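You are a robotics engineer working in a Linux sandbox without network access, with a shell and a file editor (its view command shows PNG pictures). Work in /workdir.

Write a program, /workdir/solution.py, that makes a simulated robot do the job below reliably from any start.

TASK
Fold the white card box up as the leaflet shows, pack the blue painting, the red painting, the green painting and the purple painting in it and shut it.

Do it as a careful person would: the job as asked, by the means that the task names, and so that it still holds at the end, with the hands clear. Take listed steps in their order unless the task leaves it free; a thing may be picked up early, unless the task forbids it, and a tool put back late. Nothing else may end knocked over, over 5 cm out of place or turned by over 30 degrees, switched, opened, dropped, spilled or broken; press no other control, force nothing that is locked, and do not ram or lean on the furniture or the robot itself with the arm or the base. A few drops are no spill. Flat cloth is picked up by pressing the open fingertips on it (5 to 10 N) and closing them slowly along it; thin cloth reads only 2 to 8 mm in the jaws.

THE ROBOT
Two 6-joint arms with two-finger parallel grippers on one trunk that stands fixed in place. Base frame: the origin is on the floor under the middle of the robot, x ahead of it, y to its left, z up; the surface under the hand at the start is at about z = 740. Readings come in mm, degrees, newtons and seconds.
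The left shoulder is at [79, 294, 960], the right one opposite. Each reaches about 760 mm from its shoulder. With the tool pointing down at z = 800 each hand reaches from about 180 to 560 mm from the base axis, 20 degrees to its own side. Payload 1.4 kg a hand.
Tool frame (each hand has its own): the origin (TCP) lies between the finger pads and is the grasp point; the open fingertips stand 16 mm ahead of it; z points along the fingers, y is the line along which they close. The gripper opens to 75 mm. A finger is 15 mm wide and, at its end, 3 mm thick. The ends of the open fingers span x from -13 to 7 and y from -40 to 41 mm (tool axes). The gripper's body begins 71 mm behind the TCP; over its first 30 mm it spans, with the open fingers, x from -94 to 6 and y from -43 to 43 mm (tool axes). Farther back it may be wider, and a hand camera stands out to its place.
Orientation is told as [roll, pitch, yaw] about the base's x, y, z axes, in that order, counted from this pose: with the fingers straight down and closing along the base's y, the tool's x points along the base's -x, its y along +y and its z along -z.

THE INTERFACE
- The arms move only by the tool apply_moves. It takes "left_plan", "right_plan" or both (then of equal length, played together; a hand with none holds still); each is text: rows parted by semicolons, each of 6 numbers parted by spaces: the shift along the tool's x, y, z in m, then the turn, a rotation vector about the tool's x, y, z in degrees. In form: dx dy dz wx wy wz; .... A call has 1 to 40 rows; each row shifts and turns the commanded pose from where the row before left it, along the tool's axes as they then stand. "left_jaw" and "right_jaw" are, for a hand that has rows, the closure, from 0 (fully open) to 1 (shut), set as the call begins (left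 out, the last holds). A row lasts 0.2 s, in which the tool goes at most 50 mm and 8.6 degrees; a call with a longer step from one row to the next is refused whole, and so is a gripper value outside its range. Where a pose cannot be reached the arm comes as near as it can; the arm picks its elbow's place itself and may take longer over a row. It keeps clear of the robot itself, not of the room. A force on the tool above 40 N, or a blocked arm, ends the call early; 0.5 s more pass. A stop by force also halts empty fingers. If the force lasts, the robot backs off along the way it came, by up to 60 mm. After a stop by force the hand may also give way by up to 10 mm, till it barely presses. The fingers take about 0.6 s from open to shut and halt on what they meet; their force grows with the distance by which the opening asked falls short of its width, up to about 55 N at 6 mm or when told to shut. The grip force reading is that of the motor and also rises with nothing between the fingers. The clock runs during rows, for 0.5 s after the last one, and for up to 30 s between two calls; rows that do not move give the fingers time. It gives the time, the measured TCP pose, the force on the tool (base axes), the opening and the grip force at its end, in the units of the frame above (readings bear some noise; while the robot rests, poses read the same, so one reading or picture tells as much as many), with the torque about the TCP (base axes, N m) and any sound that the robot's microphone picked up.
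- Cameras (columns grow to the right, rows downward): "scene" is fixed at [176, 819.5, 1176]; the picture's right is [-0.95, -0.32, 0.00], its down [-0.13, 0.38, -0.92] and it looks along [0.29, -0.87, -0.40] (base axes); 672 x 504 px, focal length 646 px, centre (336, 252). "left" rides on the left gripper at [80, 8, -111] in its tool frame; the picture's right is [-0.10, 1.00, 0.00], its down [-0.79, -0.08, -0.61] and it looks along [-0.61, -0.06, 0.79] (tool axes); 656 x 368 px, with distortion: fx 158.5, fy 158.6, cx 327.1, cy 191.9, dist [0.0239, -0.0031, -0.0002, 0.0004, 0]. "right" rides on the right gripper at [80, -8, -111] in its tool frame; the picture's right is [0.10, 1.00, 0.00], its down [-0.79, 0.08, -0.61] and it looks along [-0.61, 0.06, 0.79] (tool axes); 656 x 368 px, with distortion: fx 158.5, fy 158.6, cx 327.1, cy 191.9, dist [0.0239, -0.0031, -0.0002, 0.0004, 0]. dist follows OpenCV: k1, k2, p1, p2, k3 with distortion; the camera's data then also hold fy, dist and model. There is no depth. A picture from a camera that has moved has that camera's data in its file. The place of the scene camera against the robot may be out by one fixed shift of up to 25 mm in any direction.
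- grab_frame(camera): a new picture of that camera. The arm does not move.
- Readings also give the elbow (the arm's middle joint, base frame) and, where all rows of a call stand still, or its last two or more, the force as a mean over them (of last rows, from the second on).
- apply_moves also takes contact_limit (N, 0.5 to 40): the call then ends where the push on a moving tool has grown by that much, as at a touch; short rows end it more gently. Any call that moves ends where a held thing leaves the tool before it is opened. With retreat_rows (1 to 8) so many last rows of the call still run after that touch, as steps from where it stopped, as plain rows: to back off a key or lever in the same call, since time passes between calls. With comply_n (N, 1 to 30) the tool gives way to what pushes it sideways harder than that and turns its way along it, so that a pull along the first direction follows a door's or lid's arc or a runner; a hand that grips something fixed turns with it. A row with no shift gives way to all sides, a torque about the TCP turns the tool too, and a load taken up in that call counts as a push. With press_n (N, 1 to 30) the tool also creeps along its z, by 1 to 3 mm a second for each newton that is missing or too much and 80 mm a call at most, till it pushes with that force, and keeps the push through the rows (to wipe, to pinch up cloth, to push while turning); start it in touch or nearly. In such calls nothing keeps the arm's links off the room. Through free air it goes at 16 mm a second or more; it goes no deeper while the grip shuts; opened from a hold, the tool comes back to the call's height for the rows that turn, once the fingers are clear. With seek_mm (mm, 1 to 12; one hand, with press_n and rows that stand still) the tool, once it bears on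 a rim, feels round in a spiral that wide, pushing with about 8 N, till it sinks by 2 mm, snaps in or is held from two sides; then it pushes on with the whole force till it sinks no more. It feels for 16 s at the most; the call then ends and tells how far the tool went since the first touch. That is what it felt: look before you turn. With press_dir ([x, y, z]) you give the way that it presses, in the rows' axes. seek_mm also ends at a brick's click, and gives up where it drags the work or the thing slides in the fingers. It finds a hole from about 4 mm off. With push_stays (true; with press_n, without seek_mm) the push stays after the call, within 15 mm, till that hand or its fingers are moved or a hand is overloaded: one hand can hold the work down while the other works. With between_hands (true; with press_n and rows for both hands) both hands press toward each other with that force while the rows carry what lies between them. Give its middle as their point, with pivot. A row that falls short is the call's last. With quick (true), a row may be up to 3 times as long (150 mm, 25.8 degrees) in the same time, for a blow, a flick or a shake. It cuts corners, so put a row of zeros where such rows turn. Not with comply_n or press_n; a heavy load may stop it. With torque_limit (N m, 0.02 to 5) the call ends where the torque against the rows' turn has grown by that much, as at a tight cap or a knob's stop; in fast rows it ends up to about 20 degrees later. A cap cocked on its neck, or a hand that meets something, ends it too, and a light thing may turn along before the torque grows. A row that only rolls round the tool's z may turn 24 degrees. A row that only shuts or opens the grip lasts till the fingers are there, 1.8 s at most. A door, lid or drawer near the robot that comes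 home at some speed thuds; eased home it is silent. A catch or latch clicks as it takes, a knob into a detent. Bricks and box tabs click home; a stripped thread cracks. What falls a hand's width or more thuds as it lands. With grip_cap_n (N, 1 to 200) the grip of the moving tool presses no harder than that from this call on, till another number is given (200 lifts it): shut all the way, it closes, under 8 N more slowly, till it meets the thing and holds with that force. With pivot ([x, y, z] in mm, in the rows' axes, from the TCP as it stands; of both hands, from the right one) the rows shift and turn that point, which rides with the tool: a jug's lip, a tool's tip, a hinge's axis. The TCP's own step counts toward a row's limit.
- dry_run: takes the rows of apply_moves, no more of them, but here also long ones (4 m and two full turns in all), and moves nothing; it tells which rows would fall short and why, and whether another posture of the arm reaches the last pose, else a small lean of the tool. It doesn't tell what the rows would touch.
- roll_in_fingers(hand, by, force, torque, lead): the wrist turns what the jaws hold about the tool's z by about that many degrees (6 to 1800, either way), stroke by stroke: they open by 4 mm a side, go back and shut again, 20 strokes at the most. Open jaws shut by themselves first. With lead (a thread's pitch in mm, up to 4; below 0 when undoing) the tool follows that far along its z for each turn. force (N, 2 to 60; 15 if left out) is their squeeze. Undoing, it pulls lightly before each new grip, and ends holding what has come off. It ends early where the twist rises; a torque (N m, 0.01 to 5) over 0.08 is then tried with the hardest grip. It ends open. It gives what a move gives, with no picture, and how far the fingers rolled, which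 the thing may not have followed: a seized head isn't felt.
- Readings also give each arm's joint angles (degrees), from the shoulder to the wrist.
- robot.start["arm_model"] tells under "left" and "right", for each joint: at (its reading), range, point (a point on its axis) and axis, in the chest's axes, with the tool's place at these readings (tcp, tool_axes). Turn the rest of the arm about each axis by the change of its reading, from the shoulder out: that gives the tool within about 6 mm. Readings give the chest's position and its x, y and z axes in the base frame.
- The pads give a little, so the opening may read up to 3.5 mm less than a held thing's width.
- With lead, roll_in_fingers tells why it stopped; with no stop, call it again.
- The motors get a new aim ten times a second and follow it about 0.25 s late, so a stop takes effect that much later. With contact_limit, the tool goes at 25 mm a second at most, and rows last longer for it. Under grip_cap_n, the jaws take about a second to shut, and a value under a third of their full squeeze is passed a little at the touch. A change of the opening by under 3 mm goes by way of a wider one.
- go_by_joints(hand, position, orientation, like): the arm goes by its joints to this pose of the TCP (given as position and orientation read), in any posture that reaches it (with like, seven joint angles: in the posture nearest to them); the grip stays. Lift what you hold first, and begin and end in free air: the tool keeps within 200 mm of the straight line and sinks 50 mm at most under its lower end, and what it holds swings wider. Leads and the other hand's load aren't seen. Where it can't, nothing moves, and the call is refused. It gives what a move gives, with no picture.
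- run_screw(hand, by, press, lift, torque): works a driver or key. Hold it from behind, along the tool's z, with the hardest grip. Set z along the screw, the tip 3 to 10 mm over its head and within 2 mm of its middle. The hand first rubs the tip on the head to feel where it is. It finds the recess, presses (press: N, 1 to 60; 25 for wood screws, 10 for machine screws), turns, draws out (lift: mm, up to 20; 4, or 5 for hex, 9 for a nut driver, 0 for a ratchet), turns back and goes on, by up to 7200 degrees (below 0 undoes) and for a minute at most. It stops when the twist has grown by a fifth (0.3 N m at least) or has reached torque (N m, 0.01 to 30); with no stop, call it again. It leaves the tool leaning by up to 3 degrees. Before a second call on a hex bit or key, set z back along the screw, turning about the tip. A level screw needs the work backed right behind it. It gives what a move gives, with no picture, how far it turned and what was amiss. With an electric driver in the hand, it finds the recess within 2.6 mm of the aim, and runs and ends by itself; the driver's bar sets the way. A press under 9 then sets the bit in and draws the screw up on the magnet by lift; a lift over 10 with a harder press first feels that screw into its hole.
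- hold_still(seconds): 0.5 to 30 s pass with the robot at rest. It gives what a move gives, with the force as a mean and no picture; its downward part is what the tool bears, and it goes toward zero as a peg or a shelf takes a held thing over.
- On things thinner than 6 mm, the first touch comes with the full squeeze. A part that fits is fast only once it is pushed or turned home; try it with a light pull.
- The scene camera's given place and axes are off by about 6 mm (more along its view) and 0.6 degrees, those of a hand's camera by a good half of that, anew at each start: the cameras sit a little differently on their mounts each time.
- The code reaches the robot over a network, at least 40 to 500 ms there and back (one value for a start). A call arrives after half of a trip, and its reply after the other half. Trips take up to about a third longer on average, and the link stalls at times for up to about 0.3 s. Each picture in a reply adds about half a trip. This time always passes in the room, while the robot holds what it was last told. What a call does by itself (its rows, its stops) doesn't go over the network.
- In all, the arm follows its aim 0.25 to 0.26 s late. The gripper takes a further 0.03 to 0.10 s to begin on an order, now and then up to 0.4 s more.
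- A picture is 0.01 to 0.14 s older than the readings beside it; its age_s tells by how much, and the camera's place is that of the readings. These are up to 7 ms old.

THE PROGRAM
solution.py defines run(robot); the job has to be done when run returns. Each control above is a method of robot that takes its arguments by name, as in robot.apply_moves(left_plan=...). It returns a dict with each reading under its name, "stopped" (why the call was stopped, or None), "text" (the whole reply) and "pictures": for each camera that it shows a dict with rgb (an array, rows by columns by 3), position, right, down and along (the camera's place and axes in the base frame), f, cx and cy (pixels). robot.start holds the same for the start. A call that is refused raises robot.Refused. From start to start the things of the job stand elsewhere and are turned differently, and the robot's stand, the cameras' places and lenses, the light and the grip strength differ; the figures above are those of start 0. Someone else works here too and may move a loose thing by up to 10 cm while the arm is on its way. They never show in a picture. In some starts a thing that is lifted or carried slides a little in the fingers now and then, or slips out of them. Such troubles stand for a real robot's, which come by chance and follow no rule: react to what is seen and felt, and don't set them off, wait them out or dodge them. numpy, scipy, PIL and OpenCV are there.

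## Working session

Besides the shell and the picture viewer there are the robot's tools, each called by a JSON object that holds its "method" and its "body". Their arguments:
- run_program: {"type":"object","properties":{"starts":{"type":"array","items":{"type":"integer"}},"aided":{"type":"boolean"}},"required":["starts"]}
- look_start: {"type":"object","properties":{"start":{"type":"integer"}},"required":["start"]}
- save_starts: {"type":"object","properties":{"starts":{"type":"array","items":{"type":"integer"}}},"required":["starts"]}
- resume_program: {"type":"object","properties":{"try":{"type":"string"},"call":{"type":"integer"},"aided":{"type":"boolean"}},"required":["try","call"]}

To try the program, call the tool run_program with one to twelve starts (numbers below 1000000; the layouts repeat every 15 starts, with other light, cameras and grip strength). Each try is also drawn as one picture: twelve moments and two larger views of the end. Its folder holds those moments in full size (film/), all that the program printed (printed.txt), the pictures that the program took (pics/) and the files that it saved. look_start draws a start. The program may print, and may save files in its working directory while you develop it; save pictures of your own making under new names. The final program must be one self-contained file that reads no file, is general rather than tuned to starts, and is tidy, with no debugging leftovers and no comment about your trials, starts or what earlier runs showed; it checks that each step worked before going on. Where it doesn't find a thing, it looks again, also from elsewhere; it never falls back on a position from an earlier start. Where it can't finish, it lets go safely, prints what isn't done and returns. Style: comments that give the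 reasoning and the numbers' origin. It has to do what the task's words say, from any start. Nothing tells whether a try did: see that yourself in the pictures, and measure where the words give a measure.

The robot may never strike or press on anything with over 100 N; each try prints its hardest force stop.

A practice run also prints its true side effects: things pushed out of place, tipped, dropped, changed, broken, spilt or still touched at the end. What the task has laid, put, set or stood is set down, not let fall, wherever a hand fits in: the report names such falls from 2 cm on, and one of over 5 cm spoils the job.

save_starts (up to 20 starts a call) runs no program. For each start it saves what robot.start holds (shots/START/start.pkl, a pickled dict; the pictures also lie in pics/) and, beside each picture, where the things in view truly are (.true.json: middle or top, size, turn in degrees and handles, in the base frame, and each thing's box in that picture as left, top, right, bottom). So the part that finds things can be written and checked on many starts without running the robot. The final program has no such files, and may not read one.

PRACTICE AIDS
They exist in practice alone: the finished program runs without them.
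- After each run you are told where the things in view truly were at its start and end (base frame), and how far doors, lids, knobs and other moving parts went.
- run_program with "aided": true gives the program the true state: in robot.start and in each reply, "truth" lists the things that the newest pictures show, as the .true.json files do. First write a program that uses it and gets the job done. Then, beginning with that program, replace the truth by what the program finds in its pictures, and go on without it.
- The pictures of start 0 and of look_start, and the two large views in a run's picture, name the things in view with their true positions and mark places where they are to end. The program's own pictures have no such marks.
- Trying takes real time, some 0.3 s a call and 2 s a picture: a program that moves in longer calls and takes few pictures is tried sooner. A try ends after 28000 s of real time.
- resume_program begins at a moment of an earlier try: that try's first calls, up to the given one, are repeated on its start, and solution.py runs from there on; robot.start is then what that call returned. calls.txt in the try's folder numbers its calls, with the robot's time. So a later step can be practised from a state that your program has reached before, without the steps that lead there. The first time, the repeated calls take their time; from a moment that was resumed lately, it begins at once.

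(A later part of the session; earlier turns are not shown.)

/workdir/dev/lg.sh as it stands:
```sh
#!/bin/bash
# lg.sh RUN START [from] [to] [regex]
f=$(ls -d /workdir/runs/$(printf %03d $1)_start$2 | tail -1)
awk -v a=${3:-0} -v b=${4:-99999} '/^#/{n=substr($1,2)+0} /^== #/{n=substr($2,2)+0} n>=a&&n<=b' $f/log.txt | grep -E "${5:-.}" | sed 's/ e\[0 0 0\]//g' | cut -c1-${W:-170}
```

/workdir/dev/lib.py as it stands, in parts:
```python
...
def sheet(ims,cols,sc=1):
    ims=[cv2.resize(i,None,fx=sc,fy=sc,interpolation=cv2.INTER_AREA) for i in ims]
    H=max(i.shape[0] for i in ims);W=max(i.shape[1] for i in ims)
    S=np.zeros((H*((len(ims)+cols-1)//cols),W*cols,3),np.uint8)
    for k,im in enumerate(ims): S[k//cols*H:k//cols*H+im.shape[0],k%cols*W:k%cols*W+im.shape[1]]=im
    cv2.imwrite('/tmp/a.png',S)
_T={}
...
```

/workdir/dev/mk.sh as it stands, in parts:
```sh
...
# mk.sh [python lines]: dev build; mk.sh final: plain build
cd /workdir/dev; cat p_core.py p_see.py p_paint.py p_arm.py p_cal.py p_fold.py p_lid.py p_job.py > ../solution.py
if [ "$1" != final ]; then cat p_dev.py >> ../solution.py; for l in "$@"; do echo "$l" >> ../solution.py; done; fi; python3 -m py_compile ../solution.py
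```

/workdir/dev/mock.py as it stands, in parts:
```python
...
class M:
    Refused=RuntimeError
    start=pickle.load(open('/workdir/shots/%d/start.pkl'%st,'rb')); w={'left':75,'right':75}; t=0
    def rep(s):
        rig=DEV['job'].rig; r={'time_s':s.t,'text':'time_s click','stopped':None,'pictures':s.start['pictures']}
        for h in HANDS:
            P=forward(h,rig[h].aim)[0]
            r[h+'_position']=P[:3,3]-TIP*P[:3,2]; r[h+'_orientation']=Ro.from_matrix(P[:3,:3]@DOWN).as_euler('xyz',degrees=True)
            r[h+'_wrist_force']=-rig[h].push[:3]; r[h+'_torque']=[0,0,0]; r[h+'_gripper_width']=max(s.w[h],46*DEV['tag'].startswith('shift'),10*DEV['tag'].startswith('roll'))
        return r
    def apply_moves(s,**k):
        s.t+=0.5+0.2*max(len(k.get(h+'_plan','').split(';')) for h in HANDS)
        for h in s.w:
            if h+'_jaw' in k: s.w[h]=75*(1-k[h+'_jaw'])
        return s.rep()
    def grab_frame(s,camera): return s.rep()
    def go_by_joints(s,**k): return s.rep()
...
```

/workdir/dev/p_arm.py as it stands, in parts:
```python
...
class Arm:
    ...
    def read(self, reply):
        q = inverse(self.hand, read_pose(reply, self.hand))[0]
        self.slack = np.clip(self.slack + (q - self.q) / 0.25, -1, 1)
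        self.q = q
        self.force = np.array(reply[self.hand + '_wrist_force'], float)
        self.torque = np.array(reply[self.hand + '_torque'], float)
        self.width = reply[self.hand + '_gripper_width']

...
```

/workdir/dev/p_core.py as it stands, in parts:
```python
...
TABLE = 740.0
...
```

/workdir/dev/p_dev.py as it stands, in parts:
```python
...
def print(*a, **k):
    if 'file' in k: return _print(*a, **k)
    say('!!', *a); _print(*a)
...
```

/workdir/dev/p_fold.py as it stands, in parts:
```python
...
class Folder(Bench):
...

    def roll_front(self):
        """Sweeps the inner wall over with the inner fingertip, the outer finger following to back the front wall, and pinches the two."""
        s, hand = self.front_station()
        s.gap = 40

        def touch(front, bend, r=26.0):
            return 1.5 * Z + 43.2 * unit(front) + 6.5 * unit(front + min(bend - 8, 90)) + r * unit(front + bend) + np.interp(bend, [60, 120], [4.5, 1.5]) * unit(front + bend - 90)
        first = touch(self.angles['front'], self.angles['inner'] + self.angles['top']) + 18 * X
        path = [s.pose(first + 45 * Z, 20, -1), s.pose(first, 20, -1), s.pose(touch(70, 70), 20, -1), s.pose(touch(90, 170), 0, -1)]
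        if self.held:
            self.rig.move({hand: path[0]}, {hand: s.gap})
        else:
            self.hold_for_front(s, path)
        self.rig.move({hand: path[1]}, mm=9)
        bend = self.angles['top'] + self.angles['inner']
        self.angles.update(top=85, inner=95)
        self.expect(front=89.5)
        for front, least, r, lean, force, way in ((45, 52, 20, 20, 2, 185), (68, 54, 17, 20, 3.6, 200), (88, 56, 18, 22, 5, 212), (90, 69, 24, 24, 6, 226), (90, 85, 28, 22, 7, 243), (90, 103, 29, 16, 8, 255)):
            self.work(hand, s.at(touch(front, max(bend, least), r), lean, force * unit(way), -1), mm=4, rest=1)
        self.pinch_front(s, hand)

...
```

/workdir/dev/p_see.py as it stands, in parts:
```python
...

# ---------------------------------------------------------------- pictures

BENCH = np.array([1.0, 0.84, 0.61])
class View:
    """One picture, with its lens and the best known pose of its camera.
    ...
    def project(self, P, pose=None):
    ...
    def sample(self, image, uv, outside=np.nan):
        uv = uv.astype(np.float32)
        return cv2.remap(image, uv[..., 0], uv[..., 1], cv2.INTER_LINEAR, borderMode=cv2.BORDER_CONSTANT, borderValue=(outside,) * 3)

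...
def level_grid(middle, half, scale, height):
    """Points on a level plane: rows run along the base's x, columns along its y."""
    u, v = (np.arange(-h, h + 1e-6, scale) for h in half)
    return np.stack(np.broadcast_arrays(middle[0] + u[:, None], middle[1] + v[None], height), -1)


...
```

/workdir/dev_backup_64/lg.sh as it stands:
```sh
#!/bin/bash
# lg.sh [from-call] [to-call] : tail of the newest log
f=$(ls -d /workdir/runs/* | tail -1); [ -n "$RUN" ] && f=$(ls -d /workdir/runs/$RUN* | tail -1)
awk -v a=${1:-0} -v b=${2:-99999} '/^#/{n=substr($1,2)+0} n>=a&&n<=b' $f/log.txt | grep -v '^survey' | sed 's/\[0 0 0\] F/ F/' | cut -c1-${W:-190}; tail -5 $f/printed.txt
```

View /workdir/runs/070_start2/film.png

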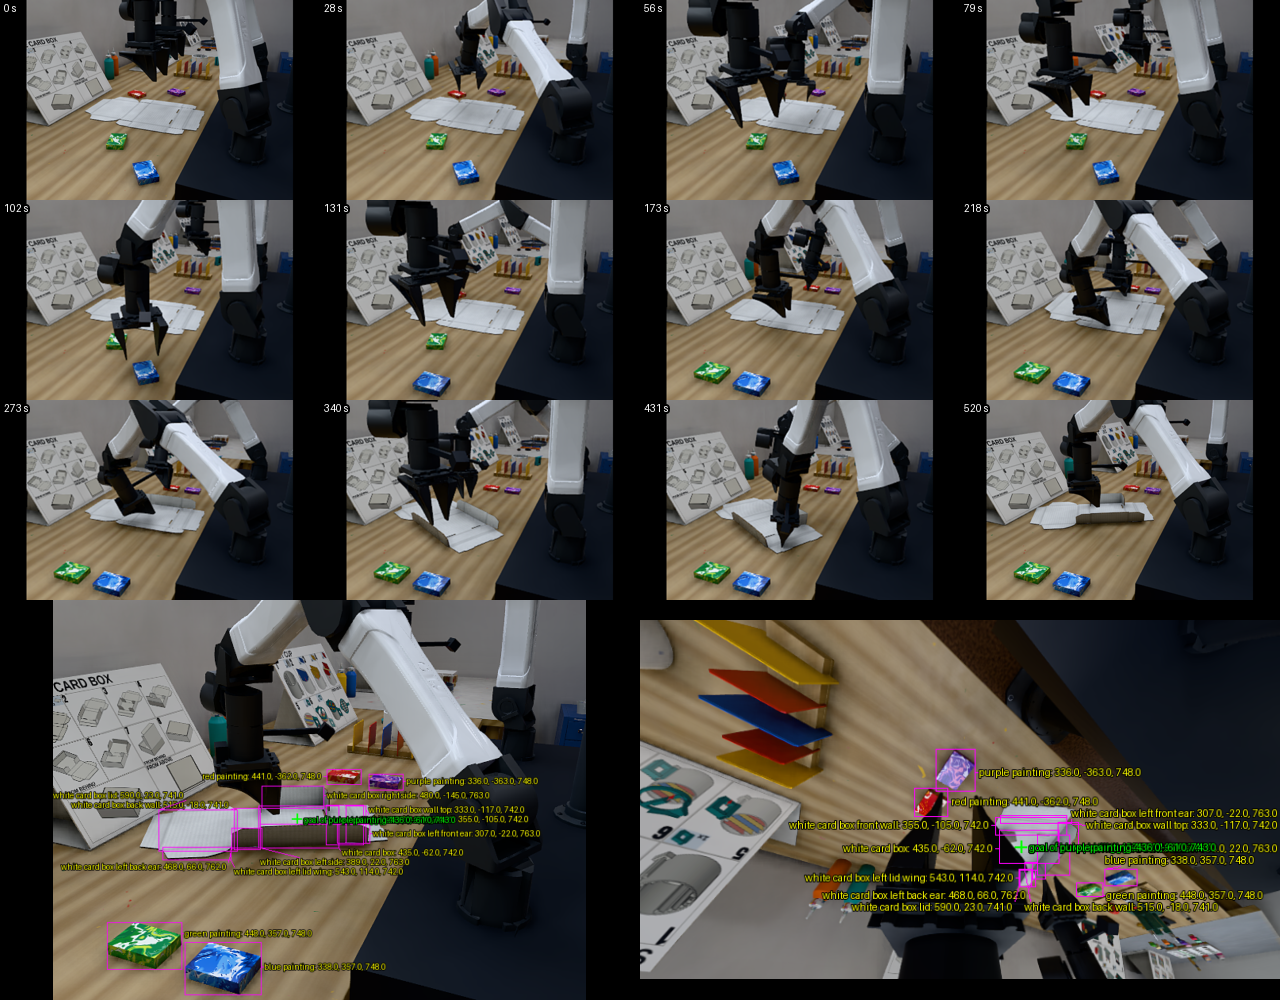

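```bash
cd /workdir/dev; python3 - <<'EOF'
import pickle,numpy as np,cv2
G={};exec(open('p_core.py').read()+open('p_see.py').read(),G);globals().update(G)
ims=[]
for s in range(15):
    st=pickle.load(open('/workdir/shots/%d/start.pkl'%s,'rb'))
    rows=[]
    for cam in ('left','right','scene'):
        v=View(st['pictures'][cam],tint=BENCH); P=level_grid((720,0),(110,400),2.5,TABLE)[::-1,::-1]
        im=v.sample(v.rgb,v.project(P),0).astype(np.uint8)[...,::-1].copy()
        for x in (690,710,750): im[int((830-x)/2.5),::4]=(0,0,255)
        rows.append(im)
    im=rows[2]; cv2.putText(im,str(s),(2,14),0,0.5,(0,255,255),1); ims.append(im)
ims.append(0*im)
cv2.imwrite('/tmp/a.png',np.vstack([np.hstack(ims[i:i+4]) for i in range(0,16,4)]))
EOF
cat opt.py
```

```text
# opt.py "step expr" xs ys yaws [angles-dict]: best box poses for a step (ideal arms)
import os,sys,pickle,numpy as np,itertools,multiprocessing as mp
os.environ['OMP_NUM_THREADS']='1'
os.makedirs('/tmp/mock',exist_ok=True); os.chdir('/tmp/mock')
G={'__name__':'sol'}; exec(compile(open('/workdir/solution.py').read(),'solution.py','exec'),G)
class M:
    start=pickle.load(open('/workdir/shots/13/start.pkl','rb'))
def fast(self,plans,jaws=None,**o):
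    for h,p in plans.items():
        a=self[h]; a.aim,a.push=p[-1]; a.q=a.aim.copy(); a.told=G['forward'](h,a.q)[0]
        if jaws and h in jaws: a.width=jaws[h]
G['_play']=fast; G['look']=G['peek']=lambda *a:None; G['say']=lambda *a:(FO.append(a[1]) if a[0]=='force' else None)
FO=[]
G['Rig'].settle=lambda *a,**k:None
def travel(self,goals,jaws=None,over=None):
    G['Rig'].play(self,{h:[(self[h].joints(T)[0],np.zeros(6))] for h,T in goals.items()},jaws)
    if min(self[h].joints(T)[1] for h,T in goals.items())<-4: raise G['Trouble']
G['Rig'].travel=travel
_mv=G['Rig'].move
G['Rig'].move=lambda self,paths,jaws=None,mm=10,deg=5,rest=0,**o:_mv(self,paths,jaws,mm=60,deg=30)
def one(p):
    FO.clear(); G['DEV']['min']={}; rig=G['Rig'](M); job=G['Job'](rig,G['pose'](*p)); job.angles=eval(sys.argv[5]) if len(sys.argv)>5 else dict(sideR=80,sideL=80)
    try: exec(sys.argv[1],G,{'job':job,'rig':rig})
    except G['Trouble']: return (-999,p,None)
    m=np.min(list(G['DEV']['min'].values()),0); return (min(m[0],m[1]-5,m[2]-5,3*m[3],2*m[4],3*(min(FO+[99])-14)),p,m.round(),np.round(FO))
with mp.Pool(2) as P: R=P.map(one,list(itertools.product(*[range(*eval(a)) for a in sys.argv[2:5]])))
for r in sorted(R,key=lambda r:-r[0])[:5]: print(round(r[0]),*r[1:])
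```

View /tmp/a.png

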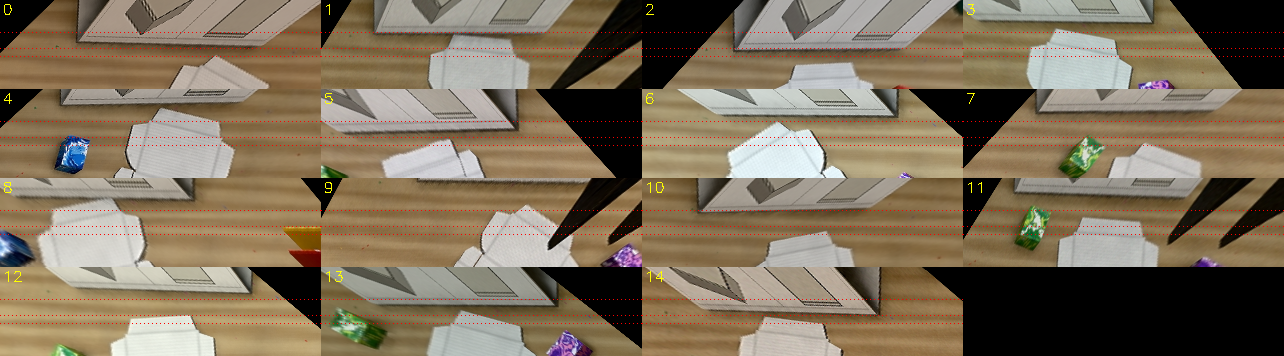

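```bash
cd /workdir/dev; cat > folds.py <<'EOF'
import re,glob,sys,numpy as np
for d in sorted(glob.glob('/workdir/runs/%03d_start*'%int(sys.argv[1]))):
    cur=None
    for l in open(d+'/log.txt'):
        if l.startswith('=='):
            if cur: print(d.split('_')[-1][5:],cur,n0,' '.join(seq))
            m=re.search(r'fold:(%s\w*)'%sys.argv[2],l); cur=m and m.group(1); seq=[]; n0=l.split()[1]
        elif cur:
            m=re.search(cur+r'\??=(-?\d+)(\(\d+\))?',l); t=re.search(r' t([2-9]|\d\d)\)',l)
            if m: seq.append(('|' if 'LOOK' in l else '')+m.group(1)+('t'+t.group(1) if t else ''))
            if l.startswith('!!'): seq.append('!!')
EOF
python3 folds.py 70 side; python3 folds.py 70 wing;  python3 folds.py 70 flap
```

```text
0 sideR #125 9 33 37 57 55t3 64 68 82 93 113 134 138 141 142 80 |78
0 sideL #151 29 28 38 57 66 71 79t3 104 57 |56
0 sideL #174 91 110 128 136 138 76 |76
1 sideR #126 34 55 57 66 76 96 118 135 138 140 142 80 |79
1 sideL #150 10 34 49 54 65 66t3 76t5 80t4 116 61 59 |61
1 sideL #172 93 112 129 135 136 138 139 79 |78
10 sideR #125 28 27 63 58 67 75t2 90 116 134 136 139 78 |76
10 sideL #149 10 32 49 57 59 69 87 103 120 135 137 139 140 141 82 |80
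11 sideR #161 28 59 58 66 76 99 120 135 138 140 142 80 |79
11 sideL #186 10 35 36 56 54t3 63 66 73 85 101t2 125 136 138 141 78 |77
12 sideR #128 23 21 57 66 78 101 121 135 137 139 77 |75
12 sideR #152 112 134 136 138 140 81 |79
12 sideL #168 12 37 52 60 69 87 107 126 136 138 140 77 |76
12 sideL #191 111 133 137 139 140 81 |79
14 sideR #122 25 94 82 89 106 127 137 138 140 79 |78
14 sideL #146 9 33 42 57 55t2 64 69 82 95 56 !!
14 sideL #169 91 110 130 136 138 140 141 142 82 |82
2 sideR #133 27 58 57t2 67 79 98 115 135 137 138 140 141 142 82 |81
2 sideL #160 10 30 43 57 66 75 91 114 132 136 138 140 79 |77
3 sideR #116 38 54 64 68 79 117 59 56 |55
3 sideR #137 95 109 125 135 138 139 141 142 83 |82
3 sideL #158 10 33 52 58 67 75 98 119 135 138 140 143 82 |81
4 sideR #126 27 55 59 69 83 111 57 55 |53
4 sideR #146 94 108 121 135 136 137 138 140 141 142 84 |82
4 sideL #169 12 35 52 57 67 77 51 |51
4 sideL #190 84 103 121 135 137 77 |76
5 sideR #142 26 41 59 57 66 74t3 90 116 134 136 139 141 142 81 |80
5 sideL #168 12 32 47 50 54 60 69 89 109 129 136 138 141 78 |77
7 sideR #126 31 53 56t2 67 73 105 53 |51
7 sideR #147 94 108 126 136 137 138 140 142 84 |83
7 sideL #170 12 34 54 55 66 72t2 91t3 107 126 136 137 138 78 |77
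8 sideR #121 24 27 44 54 57 66 80 97 113 128 135 138 75 |74
8 sideR #146 109 132 136 138 140 142 82 |81
8 sideL #163 11 31 44 57 56t2 65 70 87 113 129 136 138 140 79 |78
10 wingR #388 36 57 59 66t2 70 94t2 56 |56
10 wingR #410 96 110 125 141 158 172 98 |98
10 wingL #428 8 28 26 38 77 69 74 82 94 110 126 143 165 172 97 |97
11 wingR #423 43 57 58 66t2 70 95t2 117 132 156 172 97 |97
11 wingL #447 8 40 57 59 67 73 92 113 133 155 172 97 |95
12 wingR #408 23 55 59 67t2 74 91 115 131 154 167 172 96 |96
12 wingL #431 13 34 56 58 64t3 68t2 72 83 116 62 |55 |66 |60
12 wingL #464 101 109 120 132 148 163 172 97 |97
14 wingR #407 33 37 58 66 70 89 98 105 134 67 64 |64
14 wingR #432 105 128 152 172 98 |97
14 wingL #448 9 32 57 58 65t2 69 80 92 101 115 128 144 158 172 97 |97
3 wingR #393 55 60 72 88 106 125 141 156 172 98 |98
3 wingL #416 8 |8
3 wingR #474 99 81 78 |79
3 wingR #489 98 73 78 |79
4 wingR #474 20 54 59 68 72t2 82 59 56 |56
4 wingR #495 93 112 128 153 168 172 98 |97
4 wingL #512 12 34 56 59 68 71t2 80 100 126 63 61 |60
4 wingL #535 100 119 140 160 172 99 |97
5 wingR #446 46 58 59 66t2 69 73 88 100 128 63 |62
5 wingR #470 100 116 135 157 170 172 97 |96
5 wingL #487 10 34 58 59 67t2 72 112 58 |58
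5 wingL #509 95 107 117 131 144 162 172 102 |101
7 wingR #425 46 56 58 66 69 94t2 54 |53
7 wingR #447 94 109 126 153 164 172 99 |99
7 wingL #465 8 |10
7 wingL #485 11 32 57 64t3 70 78 101t2 83 62 58 |58
7 wingL #508 102 106 117 133 151 172 98 |97
8 wingR #393 36 58 66 72 88 100 119 136 157 167 172 97 |96
8 wingL #418 11 37 57 58 65t2 70 91 100 110 122 131 144 164 168 172 99 |98
10 flap #480 19 43 52 58 69 76 89 92 98 52 |50
11 flap #497 19 52 47 58 60 69 80 95 48 |45
12 flap #510 20 46 49 57 68 74 86 54 48 |49
14 flap #502 12 31 35 38 36 38 39 18 |19
14 flap #531 20 48 52 59 69 76 95 47 |46
4 flap #578 20 50 49 58 60 69 76 92 94 113 50 |47
5 flap #558 20 48 55 61 69 77 91 115 51 |48
8 flap #472 16 50 47 58 60 68 81 88 90 102 52 |52
```

```bash
cd /workdir/dev; W=170 ./lg.sh 70 3 416 503 | grep -v PAINT | sed 's/fold:wing//; s/heave:wing/h/' | head -90; W=170 ./lg.sh 70 7 465 486 | grep -v PAINT | sed 's/fold:wing//'
```

```text
#416 LOOK 209 0.84 d0.9 0.1s move 0.6 err [10.9 -1. ] 0.2 top?=82(90) inner?=98(89) wingR=98(98)
== #416 t863 cpu50 L
 hold right [36 189 6] axis [-5. -0. -9.] x [9. -2. -5.] walls 17 hardest 26 room 40
#417 L l[-120 190 58] e[-1 1 0] F[0 -3 1] w30 r[38 190 65] e[0 0 -1] F[-1 -1 -1] w0 
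#419 LOOK 304 0.75 d0.8 0.9s move 1.5 err [10.2 0.2] 0.1 top=82(90) inner=97(89)
#420 L r[37 191 10] e[0 1 1] F[0 0 0] w0 
#421 L r[37 191 8] e[0 1 2] F[1 1 21] w0 
#422 L l[-118 189 14] e[0 0 1] F[1 0 0] w30 
#423 L l[-119 188 8] e[-1 -2 -1] F[-1 0 3] w30 
#424 L l[-108 192 11] e[-2 2 1] F[-6 -4 1] w30 
#425 L l[-62 187 49] e[42 -2 32] F[0 1 -1] w30 wingL=8
#426 L l[-60 193 47] e[26 3 18] F[-1 -1 0] w30 
#427 L l[-49 194 51] e[29 4 20] F[-1 -3 0] w30 
#428 L l[-65 189 7] e[-12 -1 -18] F[-1 -3 4] w30 
#429 L l[-39 196 16] e[8 7 5] F[-2 -4 -1] w30 
#430 L l[-41 191 9] e[5 1 -3] F[-2 1 13] w30 
#431 L l[-87 192 72] e[1 3 2] F[0 3 0] w30 
#432 L r[38 191 25] e[0 2 0] F[-1 1 0] w0 
#433 L r[38 191 76] e[1 1 0] F[-1 0 0] w0 
#435 LOOK 320 0.77 d0.8 0.9s move 0.8 err [9.7 -0.2] 0.2 top=82(90) inner=97(89) wingL=8(8)
== #435 t903 cpu53 hL
 hold left [-108 189 6] axis [5. -0. -9.] x [6. -8. 3.] walls 50 hardest 25 room 41
#436 hL r[93 192 64] e[4 -3 -8] F[1 -2 0] w36 l[-109 190 68] e[0 1 2] F[1 2 1] w0 
#438 LOOK 199 0.96 d1.0 0.0s move 1.1 err [8.9 0.3] 0.3 top?=82(90) inner?=97(89)
#439 hL l[-108 186 8] e[0 -4 -1] F[-1 0 1] w0 
#440 hL l[-108 188 7] e[0 -2 1] F[-1 -2 22] w0 wingL=3 box(301 -5 746 y-90 t3)
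#441 hL r[92 197 24] e[2 2 3] F[1 1 0] w36 
#442 hL r[90 198 23] e[-1 3 2] F[0 1 0] w2 wingR=83
!! Trying again, as a place is out of the right arm's reach.
== #442 t920 cpu53 recover
#443 recover l[-105 191 10] e[4 4 4] F[0 0 -1] w14 r[90 197 22] e[1 0 0] F[0 1 0] w16 wingL=6 box(301 -5 742 y-90 t0)
#444 recover l[-137 192 72] e[2 4 3] F[1 -2 0] w14 r[98 168 85] e[1 -2 -1] F[-1 2 -1] w16 
#446 LOOK 167 0.77 d1.0 0.8s move 3.2 err [10.8 1.4] 0.4 top?=82(90) inner?=97(89) wingR=97(83)
== #448 t925 cpu54 hL
 hold left [-108 189 5] axis [5. 0. -9.] x [1. -10. 1.] walls 50 hardest 27 room 35
#449 hL r[88 195 73] e[0 1 3] F[1 -1 1] w36 l[-109 190 68] e[1 0 2] F[0 -1 1] w0 
#451 LOOK 186 0.90 d0.9 0.8s move 3.8 err [8.1 0.7] 0.0 top?=82(90) inner?=97(89) wingR=90(83)
#452 hL l[-110 191 9] e[0 0 1] F[0 0 0] w0 
#453 hL l[-111 191 6] e[-1 0 1] F[-1 -2 23] w0 wingL=3 box(301 -5 747 y-90 t3)
#454 hL r[87 198 23] e[0 0 3] F[-1 1 1] w36 
#455 hL r[88 197 20] e[0 0 -1] F[0 -1 0] w2 
!! Trying again, as a place is out of the right arm's reach.
== #455 t944 cpu55 recover
#456 recover l[-106 193 11] e[5 3 6] F[0 -1 0] w14 r[88 197 20] F[0 0 0] w16 wingL=7 box(301 -5 742 y-90 t0)
#457 recover l[-141 193 68] e[1 4 0] F[0 0 -1] w14 r[97 168 81] e[3 -2 -2] F[-2 3 -1] w16 
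#459 LOOK 187 0.78 d1.0 0.8s move 3.5 err [10.6 1.5] 0.3 top?=82(90) inner?=97(89)
== #461 t950 cpu57 hL
 hold left [-108 189 5] axis [5. 0. -9.] x [1. -10. 1.] walls 50 hardest 27 room 35
#462 hL r[88 194 72] e[1 1 0] F[0 1 0] w36 l[-109 188 65] e[1 -2 -1] F[-1 -3 0] w0 
#464 LOOK 177 0.90 d0.9 0.0s move 2.9 err [8.6 0.3] 0.1 top?=82(90) inner?=97(89)
#465 hL l[-109 190 9] e[1 -1 1] F[0 0 1] w0 
#466 hL l[-109 190 5] e[0 0 1] F[-1 -2 21] w0 wingL=3 box(300 -5 746 y-89 t3)
#467 hL r[88 197 24] e[1 0 3] F[-1 0 0] w36 
#468 hL r[88 196 21] e[1 -1 0] F[-1 -1 0] w2 
!! Trying again, as a place is out of the right arm's reach.
== #468 t967 cpu57 recover
#469 recover l[-105 193 10] e[4 3 5] F[-1 1 -1] w14 r[90 195 19] e[1 -1 -2] F[0 2 0] w16 wingL=6 box(301 -5 742 y-89 t0)
#470 recover l[-138 191 68] e[2 2 0] F[0 1 -1] w14 r[97 166 83] e[3 -2 -2] F[-1 2 0] w16 
#472 LOOK 177 0.84 d1.0 0.0s move 3.0 err [10.1 1.2] -0.4 top?=82(90) inner?=97(89)
== #474 t972 cpu58 R
 hold left [-48 189 5] axis [3. -0. -10.] x [6. -8. 2.] walls 50 hardest 26 room 27
#475 R r[88 189 75] e[-1 1 4] F[0 0 0] w30 l[-49 191 67] e[1 1 1] F[0 1 0] w0 
#477 LOOK 207 0.89 d0.9 0.0s move 2.6 err [9.8 -1. ] -0.6 top?=82(90) inner?=97(89)
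#478 R l[-51 189 8] F[1 3 0] w0 
#479 R l[-51 188 5] e[-1 -2 1] F[0 -1 23] w0 
#480 R r[87 190 33] e[-1 0 2] F[-1 1 0] w30 
#481 R r[45 192 41] e[-22 1 11] F[1 -2 1] w30 wingR=99
#482 R r[52 189 11] e[3 -1 -10] F[0 -1 2] w30 wingR=81
#483 R r[49 190 9] e[5 1 -1] F[1 1 2] w30 
#484 R r[48 191 10] e[4 1 -1] F[4 0 14] w30 
#485 R r[83 190 70] e[-2 1 1] F[-1 -1 -1] w30 wingR=78
#486 R l[-50 192 26] e[1 3 2] F[2 4 -1] w0 
#487 R l[-51 192 76] e[0 3 1] F[0 0 0] w0 
#489 LOOK 203 0.85 d0.9 0.1s move 0.8 err [10.5 -0.5] -0.6 top?=82(90) inner?=97(89) wingR=79(78)
== #489 t1005 cpu58 R
 hold left [-48 189 5] axis [3. 0. -10.] x [6. -8. 2.] walls 50 hardest 26 room 26
#490 R r[93 187 69] e[0 -1 -2] F[-1 2 0] w30 l[-48 191 68] e[2 1 3] F[0 1 1] w0 
#492 LOOK 211 0.89 d0.9 0.1s move 0.8 err [10. -0.9] -0.6 top?=82(90) inner?=97(89)
#493 R l[-47 190 11] e[1 1 4] F[-1 0 0] w0 
#494 R l[-49 188 6] e[0 -1 1] F[-1 -1 22] w0 
#495 R r[92 190 34] e[-1 0 3] F[1 0 2] w30 
#496 R r[47 193 44] e[-25 3 13] F[0 -2 0] w30 wingR=98
#497 R r[56 188 9] e[6 -2 -14] F[1 -2 2] w30 wingR=73
#498 R r[55 187 10] e[8 -2 -2] F[5 -3 14] w30 
#499 R r[86 190 72] e[-2 2 2] F[-2 2 0] w30 wingR=78
#500 R l[-48 194 26] e[1 5 2] F[1 1 -1] w0 
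#501 R l[-48 194 77] e[1 5 2] F[1 2 0] w0 
#503 LOOK 201 0.85 d0.9 0.2s move 1.4 err [11. -0.6] -0.6 top?=82(90) inner?=97(89) wingR=79(78)
== #503 t1033 cpu60 R
HALT
#465 LOOK 198 0.77 d0.9 1.1s move 1.0 err [-7.1 0.2] -0.8 front?=90(52) top?=82(48) inner?=98(64) sideL=89(80) wingR=99(99)
== #465 t1050 cpu56 L
 hold right [48 189 6] axis [-5. -0. -9.] x [9. -2. -5.] walls 7 hardest 17 room 41
#466 L l[-120 190 62] e[-2 1 4] F[-1 -2 1] w30 r[49 191 67] e[-1 1 0] F[0 1 0] w0 
#468 LOOK 309 0.71 d0.8 1.1s move 1.5 err [-7.5 1.6] -0.8 front=86(52) top=82(48) inner?=98(64) sideL=89(80)
#469 L r[50 187 8] e[0 -3 -1] F[0 0 1] w0 
#470 L r[49 187 4] e[0 -2 -2] F[-2 3 18] w0 
#471 L l[-118 192 16] e[-1 2 3] F[0 0 0] w30 
#472 L l[-119 189 9] e[-2 -1 -1] F[-1 -2 3] w30 
#473 L l[-107 191 12] e[-1 2 3] F[-5 -2 2] w30 
#474 L l[-62 186 45] e[42 -3 29] F[1 0 -1] w30 wingL=8
#475 L l[-59 192 49] e[27 3 20] F[0 -1 0] w30 
#476 L l[-50 194 53] e[28 5 21] F[1 -1 0] w30 
#477 L l[-65 186 8] e[-12 -3 -18] F[0 -3 3] w30 
#478 L l[-38 197 17] e[8 8 7] F[-1 0 0] w30 
#479 L l[-43 191 9] e[0 2 -3] F[1 2 5] w30 
#480 L l[-41 191 9] e[6 1 -2] F[-1 2 14] w30 
#481 L l[-86 190 68] e[-1 2 -2] F[1 0 0] w30 
#482 L r[50 188 23] e[0 -1 -2] F[-1 1 0] w0 
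#483 L r[50 187 72] e[0 -2 -4] F[-1 0 -1] w0 
#485 LOOK 315 0.72 d0.8 1.6s move 0.5 err [-7.4 1.7] 0.0 front=86(52) top=82(48) inner=98(64) sideL=89(80) wingL=10(8)
== #485 t1094 cpu60 L
 hold right [48 189 6] axis [-5. 0. -9.] x [9. -2. -5.] walls 8 hardest 17 room 41
#486 L l[-119 189 55] e[-1 0 -2] F[0 2 -1] w30 r[49 186 61] e[0 -4 -5] F[0 2 1] w0 
```

```bash
cd /workdir/dev; W=200 ./lg.sh 70 7 344 372 | grep -v PAINT | sed 's/roll_front//'; for s in 3 4 5 8 10 11 12 14; do echo "-- $s"; grep -B3 -A1 'click' ../runs/070_start$s/log.txt | head -12 | sed 's/roll_front//; s/ e\[[^]]*\]//' | cut -c1-110 | grep -v '^--' | tr '\n' ';'; echo; grep -B12 'DONE lock_front' ../runs/070_start$s/log.txt | grep -E 'LOOK|top=' | cut -c1-140 | tail -3; done
```

```text
#344  r[-9 -66 7] e[-1 0 -7] F[0 1 -6] w9 back=2 box(393 -49 744 y5 t2)
#345  r[-8 -64 2] e[0 1 -2] F[1 1 19] w9 back=0 box(393 -49 741 y5 t0)
#346  r[-9 -65 6] e[-1 1 -7] F[2 1 -6] w9 back=2 box(393 -49 743 y5 t2)
#347  r[-8 -64 2] e[0 1 -2] F[1 2 18] w9 back=0 box(393 -49 741 y5 t0)
#348  r[-9 -66 58] e[-1 -1 -1] F[-2 -1 0] w22 inner=108
#349  r[-9 -63 46] e[-1 -1 -1] F[0 -1 28] w3 
#350  r[-9 -63 72] e[-1 -1 -2] F[0 0 -2] w3 
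#351  l[2 51 24] e[2 1 -1] F[0 -1 -1] w0 sideR=84 earR=86 inner=64 top=48 front=52 earL=86 sideL=81
#352  l[3 50 74] e[3 1 -1] F[1 0 -1] w0 
#354 LOOK 337 0.76 d0.8 0.1s move 1.2 err [-7.9 0.7] -0.3 front?=53(52) top?=85(48) inner?=95(64)
#355  r[-44 -130 115] e[0 0 -1] F[0 1 1] w75 
#356  l[2 55 118] e[4 -2 3] F[-3 2 0] w74 
#358 LOOK 299 0.65 d1.0 0.1s move 2.1 err [-7.2 -0.9] -0.4 front?=51(52) top?=85(48) inner?=95(64)
#359  l[-62 436 182] e[-1 1 2] F[1 0 0] w74 
#360  r[48 -150 117] e[0 0 2] F[-1 0 1] w75 
#361  l[75 68 119] e[5 -4 3] F[-2 2 0] w74 
#363 LOOK 231 0.68 d1.0 0.1s move 2.0 err [-5.3 -0.6] -0.3 front?=51(52) top?=85(48) inner?=95(64)
#364  l[-60 436 183] e[2 1 3] F[1 1 1] w74 
#365  r[-81 -158 114] e[-1 0 0] F[2 1 0] w75 
#366  l[-57 100 116] e[1 -2 1] F[-1 1 -1] w74 
#368 LOOK 369 0.72 d1.0 0.1s move 2.1 err [-7.1 -0.3] -0.2 front?=52(52) top?=85(48) inner?=96(64)
== DONE lock_front #368
== #368 t839 cpu45 carry:310,0,-90
#369 carry:310,0, r[-94 -2 68] e[-1 -1 -2] F[-1 -1 0] w36 l[-59 433 181] e[0 -2 1] F[1 0 0] w74 
#371 LOOK 238 0.61 d1.1 0.8s move 1.3 err [-7.3 0.5] -0.4 front?=91(52) top?=82(48) inner?=98(64) sideL=89(81)
#372 carry:310,0, r[-94 -1 19] e[0 1 0] F[0 -1 1] w36 
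-- 3
#326  r[-6 -63 4] F[3 1 -2] w8 inner=110 top=71 front=90 sideL=88 sideR=88;#327  r[-5 -64 11] F[0 3 -7] w10 back=3 box(378 -50 745 y5 t3);#328  r[-4 -65 5] F[0 0 21] w9 inner=100 top=81 back=1 box(378 -50 741 y5 t0); TEXT #328 ['heard: click, click'];#329  r[-6 -67 60] F[0 0 -1] w22 inner=98;
#328 roll_front r[-4 -65 5] e[4 1 1] F[0 0 21] w9 inner=100 top=81 back=1 box(378 -50 741 y5 t0)
#330 roll_front r[-6 -63 48] e[1 0 1] F[0 -1 28] w4 earL=91 inner=89 top=90 earR=91 sideL=89 sideR=89
#335 LOOK 350 0.90 d0.8 1.2s move 0.8 err [9.5 -1.7] -0.5 front=90(89) top=84(90)
-- 4
#416  r[-7 -65 3] F[0 -1 20] w9 inner=101 top=80 back=0 box(384 -49 741 y5 t0);#417  r[-10 -65 57] F[-1 0 -1] w22 inner=100;#418  r[-9 -62 46] F[0 0 28] w4 inner=95 top=84; TEXT #418 ['heard: click, click'];#419  r[-10 -62 72] F[0 -1 0] w4 ;
#416 roll_front r[-7 -65 3] e[1 0 0] F[0 -1 20] w9 inner=101 top=80 back=0 box(384 -49 741 y5 t0)
#418 roll_front r[-9 -62 46] e[-2 2 0] F[0 0 28] w4 inner=95 top=84
#423 LOOK 220 0.62 d0.9 0.9s move 2.2 err [-5.9 -0.3] -0.3 front=89(89) sideL?=77(89)
-- 5
#391  r[-8 -65 1] F[-1 1 17] w9 back=1 top=79 inner=101 box(392 -46 741 y5 t0);#392  r[-11 -66 56] F[-1 0 -1] w22 inner=100;#393  r[-9 -64 43] F[0 1 25] w4 top=87 inner=92; TEXT #393 ['heard: click, click'];#394  r[-10 -63 72] F[1 -1 0] w4 ;
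#391 roll_front r[-8 -65 1] e[-1 1 -2] F[-1 1 17] w9 back=1 top=79 inner=101 box(392 -46 741 y5 t0)
#393 roll_front r[-9 -64 43] e[-1 -1 -3] F[0 1 25] w4 top=87 inner=92
#398 LOOK 283 0.78 d0.9 0.9s move 0.9 err [-5.4 -4.6] -0.6 front=90(89) sideL?=77(89)
-- 8
#336  r[-6 -64 2] F[1 1 16] w9 inner=101 top=80 back=1 box(393 -52 741 y5 t0);#337  r[-7 -65 10] F[1 2 -6] w10 back=3 box(393 -52 745 y5 t3);#338  r[-6 -64 2] F[0 -1 18] w9 back=1 box(393 -52 741 y5 t0); TEXT #338 ['heard: click, click'];#339  r[-7 -65 61] F[0 0 0] w22 inner=99;
#334 roll_front r[-6 -64 2] e[2 2 -2] F[0 0 17] w9 inner=103 top=78 back=1 box(393 -52 741 y5 t0)
#336 roll_front r[-6 -64 2] e[2 2 -1] F[1 1 16] w9 inner=101 top=80 back=1 box(393 -52 741 y5 t0)
#345 LOOK 292 0.75 d0.9 0.9s move 1.6 err [-5.3 2.6] -0.0 front=90(89) sideL?=77(89)
-- 10
#321  r[-5 -63 2] F[1 0 18] w9 top=78 inner=102 back=0 box(393 -51 741 y5 t0);#322  r[-7 -64 9] F[0 2 -6] w10 back=3 box(393 -51 745 y5 t3);#323  r[-5 -63 2] F[1 0 20] w9 top=81 inner=100 back=0 box(393 -51 741 y5 t0); TEXT #323 ['heard: click, click'];#324  r[-8 -64 58] F[0 -1 -1] w22 inner=99;
#321 roll_front r[-5 -63 2] e[2 3 -2] F[1 0 18] w9 top=78 inner=102 back=0 box(393 -51 741 y5 t0)
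#323 roll_front r[-5 -63 2] e[3 3 -2] F[1 0 20] w9 top=81 inner=100 back=0 box(393 -51 741 y5 t0)
#330 LOOK 293 0.76 d0.9 1.3s move 2.0 err [-8.4 4.8] 0.2 front=90(89) sideL?=80(89)
-- 11
#366  r[-9 -66 58] F[0 -1 -1] w22 inner=100;#367  r[-10 -65 45] F[0 0 26] w4 top=80 inner=99;#368  r[-9 -63 74] F[2 1 0] w4 ; TEXT #368 ['heard: click, click'];#369  l[0 52 26] F[0 0 -1] w0 ;
#363 roll_front r[-8 -66 2] e[0 0 -1] F[-1 2 18] w9 top=78 inner=102 back=1 box(382 -46 741 y5 t0)
#367 roll_front r[-10 -65 45] e[-3 -1 -2] F[0 0 26] w4 top=80 inner=99
#372 LOOK 295 0.77 d0.9 1.0s move 0.6 err [1. -3.1] -0.7 front=90(89) sideL?=77(89)
-- 12
#351  r[-8 -63 5] F[2 1 -1] w8 sideR=88 top=70 sideL=88 inner=110;#352  r[-8 -64 9] F[0 1 -6] w9 back=2 box(400 -49 744 y5 t2);#353  r[-7 -63 1] F[0 2 19] w9 front=90 top=80 inner=100 back=0 box(400 -50 741 y5 t0); TEXT #353 ['heard: click, click'];#354  r[-7 -64 58] F[1 0 -2] w22 inner=99;
#351 roll_front r[-8 -63 5] e[1 1 -1] F[2 1 -1] w8 sideR=88 top=70 sideL=88 inner=110
#353 roll_front r[-7 -63 1] e[1 3 -2] F[0 2 19] w9 front=90 top=80 inner=100 back=0 box(400 -50 741 y5 t0)
#360 LOOK 290 0.75 d0.8 1.3s move 2.0 err [-13.3 -0.4] -0.4 front=90(89) sideL?=79(89)
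-- 14
#349  r[-7 -64 5] F[2 1 20] w8 box(387 -46 741 y5 t0);#350  r[-10 -65 58] F[0 0 -1] w21 top=74 inner=105;#351  r[-10 -62 45] F[1 -1 28] w3 top=81 inner=98; TEXT #351 ['heard: click, click'];#352  r[-9 -62 73] F[-1 0 -2] w3 ;
#350 roll_front r[-10 -65 58] e[-2 0 -2] F[0 0 -1] w21 top=74 inner=105
#351 roll_front r[-10 -62 45] e[-2 0 -2] F[1 -1 28] w3 top=81 inner=98
#356 LOOK 305 0.82 d0.9 0.9s move 2.3 err [-0.2 -2.1] -0.7 front=90(89)
```

```bash
cd /workdir/dev; for s in 8 11 14; do echo "--- $s"; n=$(grep '== .*shut' ../runs/070_start$s/log.txt | tail -1 | sed 's/== #\([0-9]*\).*/\1/'); W=210 ./lg.sh 70 $s $((n-1)) $((n+30)) | grep -v PAINT | sed 's/ shut//; s/ w[0-9]*//g; s/ top?*=[0-9]*([0-9]*)//; s/ inner?*=[0-9]*([0-9]*)//'; done
```

```text
--- 8
#602 LOOK 256 0.71 d0.9 1.1s move 6.0 err [-5.5 -1.9] -0.6ingR=94(85)
 MOVED
== #602 t1241 cpu81
#603 l[-6 286 86] e[-6 0 -2] F[-1 -1 0] r[1 -99 80] e[1 0 0] F[-2 1 1] 
#605 LOOK 246 0.66 d0.8 1.0s move 1.4 err [-5. -1.1] -0.5ingR?=93(85)
#606 l[-5 165 47] e[-4 1 2] F[2 1 -2] r[0 -78 24] e[0 -1 1] F[0 0 1] 
#607 l[-5 125 66] e[-4 1 3] F[1 1 -1] r[-4 -73 22] e[-3 1 1] F[-2 0 0] back=52 lid=31
#608 l[-1 86 76] e[-1 -2 6] F[0 1 0] r[-3 -72 24] e[-2 2 2] F[0 -1 1] back=69 lid=38 box(416 -55 741 y-1 t0)
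#609 l[-2 50 68] e[-1 -4 6] F[-2 3 3] r[-3 -71 24] e[-2 2 2] F[-1 -1 0] back=87 lid=46
#610 l[-1 47 68] e[-1 -3 16] F[-1 4 7] r[-3 -71 24] e[-2 2 2] F[-1 -3 1] back=91 lid=44
#611 l[-1 46 67] e[-1 -2 27] F[-2 5 11] r[-3 -72 24] e[-2 1 2] F[-1 -1 1] lid=45
#612 l[-1 45 66] e[-1 -4 34] F[-1 7 15] r[-2 -72 24] e[-1 0 2] F[-1 -1 1] lid=46
#613 l[-1 45 67] e[0 -2 34] F[1 3 19] r[-3 -79 23] e[-3 1 1] F[-1 1 0] red(449 -55 751 y-92 t0) purple(450 -51 767 y88 t0)
#614 r[2 -109 32] e[3 -1 3] F[-1 -1 0] green(379 -50 767 y-92 t0)
#615 r[1 -97 32] e[2 0 2] F[-1 -1 1] l[-4 52 57] e[-3 7 -7] F[1 0 2] lid=52
#616 r[4 -79 33] e[5 3 3] F[-1 -2 0] l[-3 51 57] e[-2 8 -8] F[0 3 2] flap=52 blue(378 -52 751 y86 t0)
#617 r[3 -74 38] e[4 4 1] F[1 -2 -2] l[-7 50 58] e[-4 8 -9] F[2 2 0] lid=48 flap=56 box(414 -57 742 y0 t0)
#618 r[4 -64 52] e[5 10 4] F[1 -1 -1] l[-9 48 63] e[-7 3 -4] F[1 2 1] back=89 lid=44 flap=52
#619 r[4 -54 55] e[6 13 5] F[2 0 -1] l[-9 49 65] e[-7 3 -3] F[1 2 1] back=88 lid=42 flap=55 box(413 -59 741 y0 t0)
#620 r[3 -46 57] e[4 15 7] F[1 0 0] l[-9 50 66] e[-7 3 -3] F[1 2 1] flap=58
#621 r[3 -43 58] e[4 16 8] F[1 0 -1] l[-9 49 66] e[-7 3 -2] F[2 2 0] back=87 lid=41
#622 r[3 -49 57] e[4 14 7] F[1 -3 0] l[-8 49 66] e[-7 4 -2] F[-2 4 6] back=88 lid=43 flap=50
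#623 r[3 -49 57] e[4 12 7] F[-1 -5 -2] l[-8 49 66] e[-7 6 1] F[-2 5 10] flap=49 box(413 -61 741 y0 t0)
#624 r[3 -52 57] e[3 9 7] F[-2 -6 0] l[-8 50 67] e[-7 8 2] F[-2 8 12] back=87 lid=46 flap=42 green(376 -55 767 y-91 t0)
#625 r[-4 -118 78] e[-3 0 -2] F[0 1 0] l[-9 58 40] e[-7 17 -24] F[-1 -1 6] heelL=89 back=85 heelR=89 lid=76 flap=33
#626 l[-10 58 33] e[-9 14 -30] F[-1 0 5] back=87 lid=88
#627 l[-2 101 139] e[-1 -1 5] F[0 -1 -1] lid=46ingR=87 box(412 -98 741 y0 t0) blue(374 -94 751 y87 t0) red(445 -97 751 y-90 t0) green(375 -93 767 y-91 t0) purple(446 -92 767 y90 t0)
#629 LOOK 209 0.63 d1.0 2.1s move 42.5 err [-5.5 4.7] -0.0 back=54(87) lid=94(46) flap=87(33) heelL?=95(89)ingR?=94(87)
== #629 t1294 cpu85 carry:400,-40,0
#630 carry:400,-4 r[-89 1 75] e[4 2 5] F[0 0 4] l[-119 474 182] e[-2 1 2] F[1 0 0] back=22 lid=72 flap=102
#632 LOOK 192 0.58 d1.2 1.1s move 3.4 err [-7.8 3.7] 0.3 back?=54(22) lid=94(72) flap=87(102) heelL?=95(89)ingR?=94(87)
--- 11
#627 LOOK 285 0.74 d0.9 1.1s move 7.1 err [1.9 -2.7] 0.2ingR?=98(84)
== #627 t1224 cpu79
#628 l[-2 289 87] e[-2 2 -1] F[0 0 2] r[0 -99 82] e[0 0 1] F[2 1 0] 
#630 LOOK 215 0.65 d0.8 1.0s move 3.7 err [0.2 -5.2] -0.1ingR=92(84)
#631 l[-4 166 50] e[-5 1 2] F[1 0 -1] r[2 -74 23] e[0 0 1] F[0 0 1] 
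#632 l[-5 124 67] e[-6 0 3] F[2 1 0] r[1 -70 21] e[-1 0 -1] F[-1 -1 1] back=52 lid=32
#633 l[0 87 75] e[-1 -1 6] F[0 2 -1] r[1 -69 21] e[-1 1 -1] F[-1 -1 0] back=71 lid=38 box(409 -40 741 y-2 t0)
#634 l[-1 54 67] e[-2 -3 6] F[-2 2 4] r[1 -68 21] e[-1 2 0] F[1 -2 -1] back=89 lid=44
#635 l[0 52 66] e[-2 -1 15] F[-2 5 7] r[1 -68 22] e[-1 2 0] F[0 -2 -1] back=91
#636 l[0 51 66] e[-2 0 26] F[-2 6 13] r[1 -68 21] e[-1 1 -1] F[-2 -3 0] heelL=92 heelR=92 lid=45
#637 l[0 50 66] e[-2 -2 33] F[-2 6 17] r[1 -69 21] e[-1 0 -1] F[0 -1 0] heelL=94 heelR=94
#638 l[1 50 66] e[1 0 34] F[0 4 19] r[-1 -77 21] e[-3 0 -1] F[-3 0 1] 
#639 r[6 -103 32] e[3 1 3] F[-1 0 0] 
#640 r[6 -91 33] e[4 0 3] F[-2 0 1] l[0 56 53] e[-1 6 -10] F[0 0 1] heelL=90 heelR=90 lid=54
#641 r[6 -79 32] e[5 -1 2] F[-1 -4 1] l[1 56 54] e[0 8 -10] F[0 3 3] lid=53 flap=55 box(410 -42 741 y-1 t0)
#642 r[5 -70 41] e[3 4 4] F[0 -3 -2] l[-3 57 56] e[-3 10 -9] F[2 2 1] lid=48 flap=56 box(408 -41 741 y0 t0)
#643 r[6 -58 56] e[4 10 8] F[1 -2 0] l[-5 58 60] e[-5 8 -6] F[2 4 0] back=89 lid=41 box(407 -44 741 y0 t0)
#644 r[5 -46 57] e[3 12 7] F[1 -1 0] l[-6 58 61] e[-6 8 -6] F[2 2 0] back=86 lid=40 flap=65 box(406 -48 741 y0 t0) blue(371 -49 751 y89 t0) red(440 -46 751 y90 t0) green(370 -46 767 y-90 t0) purple(
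#645 r[4 -36 59] e[3 15 9] F[2 -2 0] l[-6 58 63] e[-7 7 -4] F[1 3 0] back=85 lid=39 flap=72 box(406 -51 741 y0 t0)
#646 r[3 -33 60] e[2 16 10] F[1 -2 1] l[-6 58 63] e[-7 6 -4] F[0 4 2] 
#647 r[4 -41 59] e[2 12 9] F[2 -3 -1] l[-5 55 64] e[-6 5 -3] F[-2 4 5] back=86 lid=40 flap=64 blue(372 -54 751 y89 t0) red(440 -51 751 y90 t0) green(370 -51 767 y-89 t0)
#648 r[4 -46 58] e[2 9 8] F[2 -4 -1] l[-4 54 64] e[-5 6 -1] F[-1 6 9] lid=42 flap=59 box(406 -53 741 y0 t0)
#649 r[4 -47 57] e[2 8 7] F[2 -5 -2] l[-5 54 65] e[-5 7 1] F[-2 7 12] back=87
#650 r[3 -117 81] e[0 0 1] F[2 1 0] l[-5 60 42] e[-4 14 -22] F[0 -1 6] heelL=89 back=84 heelR=89 lid=71 flap=37
#651 l[-4 58 36] e[-6 10 -27] F[-1 -1 6] back=86 lid=82
#652 l[-2 105 140] e[-2 0 6] F[1 -1 -1] lid=41ingR=87 box(403 -88 741 y0 t0) blue(369 -89 751 y89 t0) red(437 -86 751 y90 t0) green(367 -86 767 y-90 t0) purple(438 -82 767 y90 t0)
#654 LOOK 166 0.44 d1.1 2.1s move 47.0 err [1.3 -2.3] -0.1 back?=32(86) lid?=44(41) flap?=85(37)ingR?=93(87)
#655 l[-13 125 116] e[-2 -1 1] F[0 1 -1] r[-23 -66 115] e[1 0 0] F[1 1 0] back=51
#657 LOOK 172 0.53 d0.9 2.0s move 43.2 err [-3. 1.6] -0.3 front=83(89) back?=69(51) lid?=83(41) flap=86(37)
--- 14
#663 LOOK 304 0.77 d0.9 0.1s move 4.1 err [-0.3 -1. ] -0.5
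== #663 t1390 cpu86
#664 l[0 287 90] e[0 0 2] F[0 1 1] r[0 -100 80] e[-1 0 -1] F[0 0 1] 
#666 LOOK 250 0.70 d0.8 1.1s move 4.4 err [1.9 -4.6] -0.5 front=77(89)
#667 l[-3 170 44] e[-1 1 0] F[1 0 0] r[-4 -74 22] e[-2 -1 0] F[0 0 1] 
#668 l[-6 127 63] e[-3 0 0] F[2 1 -1] r[-5 -70 22] e[-3 -1 0] F[-1 -1 0] back=48 lid=33
#669 l[-3 90 70] e[0 0 1] F[1 2 0] r[-4 -68 21] e[-2 0 -1] F[0 -2 0] back=68 lid=41 box(408 -37 742 y-1 t0)
#670 l[-3 56 61] e[0 -1 1] F[-3 2 2] r[-3 -68 22] e[-1 1 0] F[-1 -2 0] back=88 lid=47
#671 l[-3 53 57] e[-1 -1 6] F[-2 3 4] r[-3 -68 22] e[0 1 0] F[1 -3 0] back=91 lid=50
#672 l[-2 53 43] e[0 0 3] F[-1 2 4] r[-3 -68 22] e[0 1 0] F[0 -1 0] lid=66
#673 l[-2 53 34] e[0 0 1] F[-1 1 5] r[-2 -68 22] e[1 0 0] F[0 -1 -1] lid=80
#674 l[-1 54 30] e[2 3 -2] F[-2 -1 6] r[-3 -76 20] e[-1 -1 -2] F[0 1 0] lid=85 flap=39
#675 r[0 -102 29] e[2 1 1] F[-2 -2 0] 
#676 r[0 -84 31] e[2 1 1] F[-2 -1 0] l[-2 55 29] e[-1 0 -1] F[-3 1 6] box(408 -35 741 y-1 t0)
#677 r[0 -82 30] e[2 -1 1] F[-1 -3 0] l[-3 54 30] e[-3 -2 0] F[-1 3 3] flap=44
#678 r[0 -75 35] e[2 2 -2] F[1 -2 -2] l[-3 55 32] e[-2 1 0] F[1 2 3] back=87 lid=84 flap=57 blue(374 -35 751 y90 t0) green(374 -34 767 y-90 t0)
#679 r[0 -68 46] e[3 3 -2] F[0 -3 -1] l[-3 57 35] e[-2 0 2] F[0 1 2] heelR=89 heelL=89 back=85 lid=79 flap=68
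#680 r[0 -58 49] e[3 4 -2] F[1 -2 0] l[-3 58 36] e[-3 0 3] F[1 1 2] lid=76 flap=86 purple(442 -29 767 y-92 t0)
#681 r[0 -48 50] e[3 5 0] F[3 -1 0] l[-3 58 37] e[-2 1 3] F[-1 2 2] lid=75 flap=101
#682 r[1 -44 51] e[3 7 1] F[1 -2 0] l[-3 58 37] e[-3 0 4] F[-1 3 4] back=84 flap=107
#683 r[0 -46 48] e[3 6 -2] F[2 -1 -3] l[-3 57 38] e[-3 0 5] F[0 4 8] back=88 lid=72
#684 r[0 -48 48] e[3 6 -2] F[2 -2 -4] l[-3 54 39] e[-2 0 8] F[-2 7 12] heelR=90 heelL=90 back=91 lid=70
#685 r[-1 -53 47] e[1 3 -3] F[2 -3 -2] l[-3 53 33] e[-2 -1 4] F[-1 6 10] lid=80 flap=106 box(408 -37 741 y-1 t0)
#686 r[-2 -116 79] e[0 0 -1] F[1 0 0] l[-1 55 26] e[1 3 -4] F[0 0 10] back=87 lid=96 flap=84
#687 l[-2 55 26] e[-3 0 -2] F[-1 2 11] 
#688 l[-1 107 135] e[3 0 2] F[1 0 0] 
#690 LOOK 271 0.79 d0.9 2.2s move 11.4 err [1.1 1.5] -0.4 front=73(89) back=91(87) lid=86(96)
== DONE close #690
!! The box is folded, packed and.
#691 l[-127 412 181] e[2 1 1] F[2 0 1] r[-110 -348 182] e[1 0 2] F[1 -1 0] 
END t1453 cpu90 {'earR': 90, 'earL': 90, 'sideR': 88, 'sideL': 89, 'front': 89, 'top': 81, 'inner': 98, 'heelR': 89, 'heelL': 89, 'back': 87, 'wingL': 97, 'lid': 96, 'wingR': 97, 'flap': 84}
```

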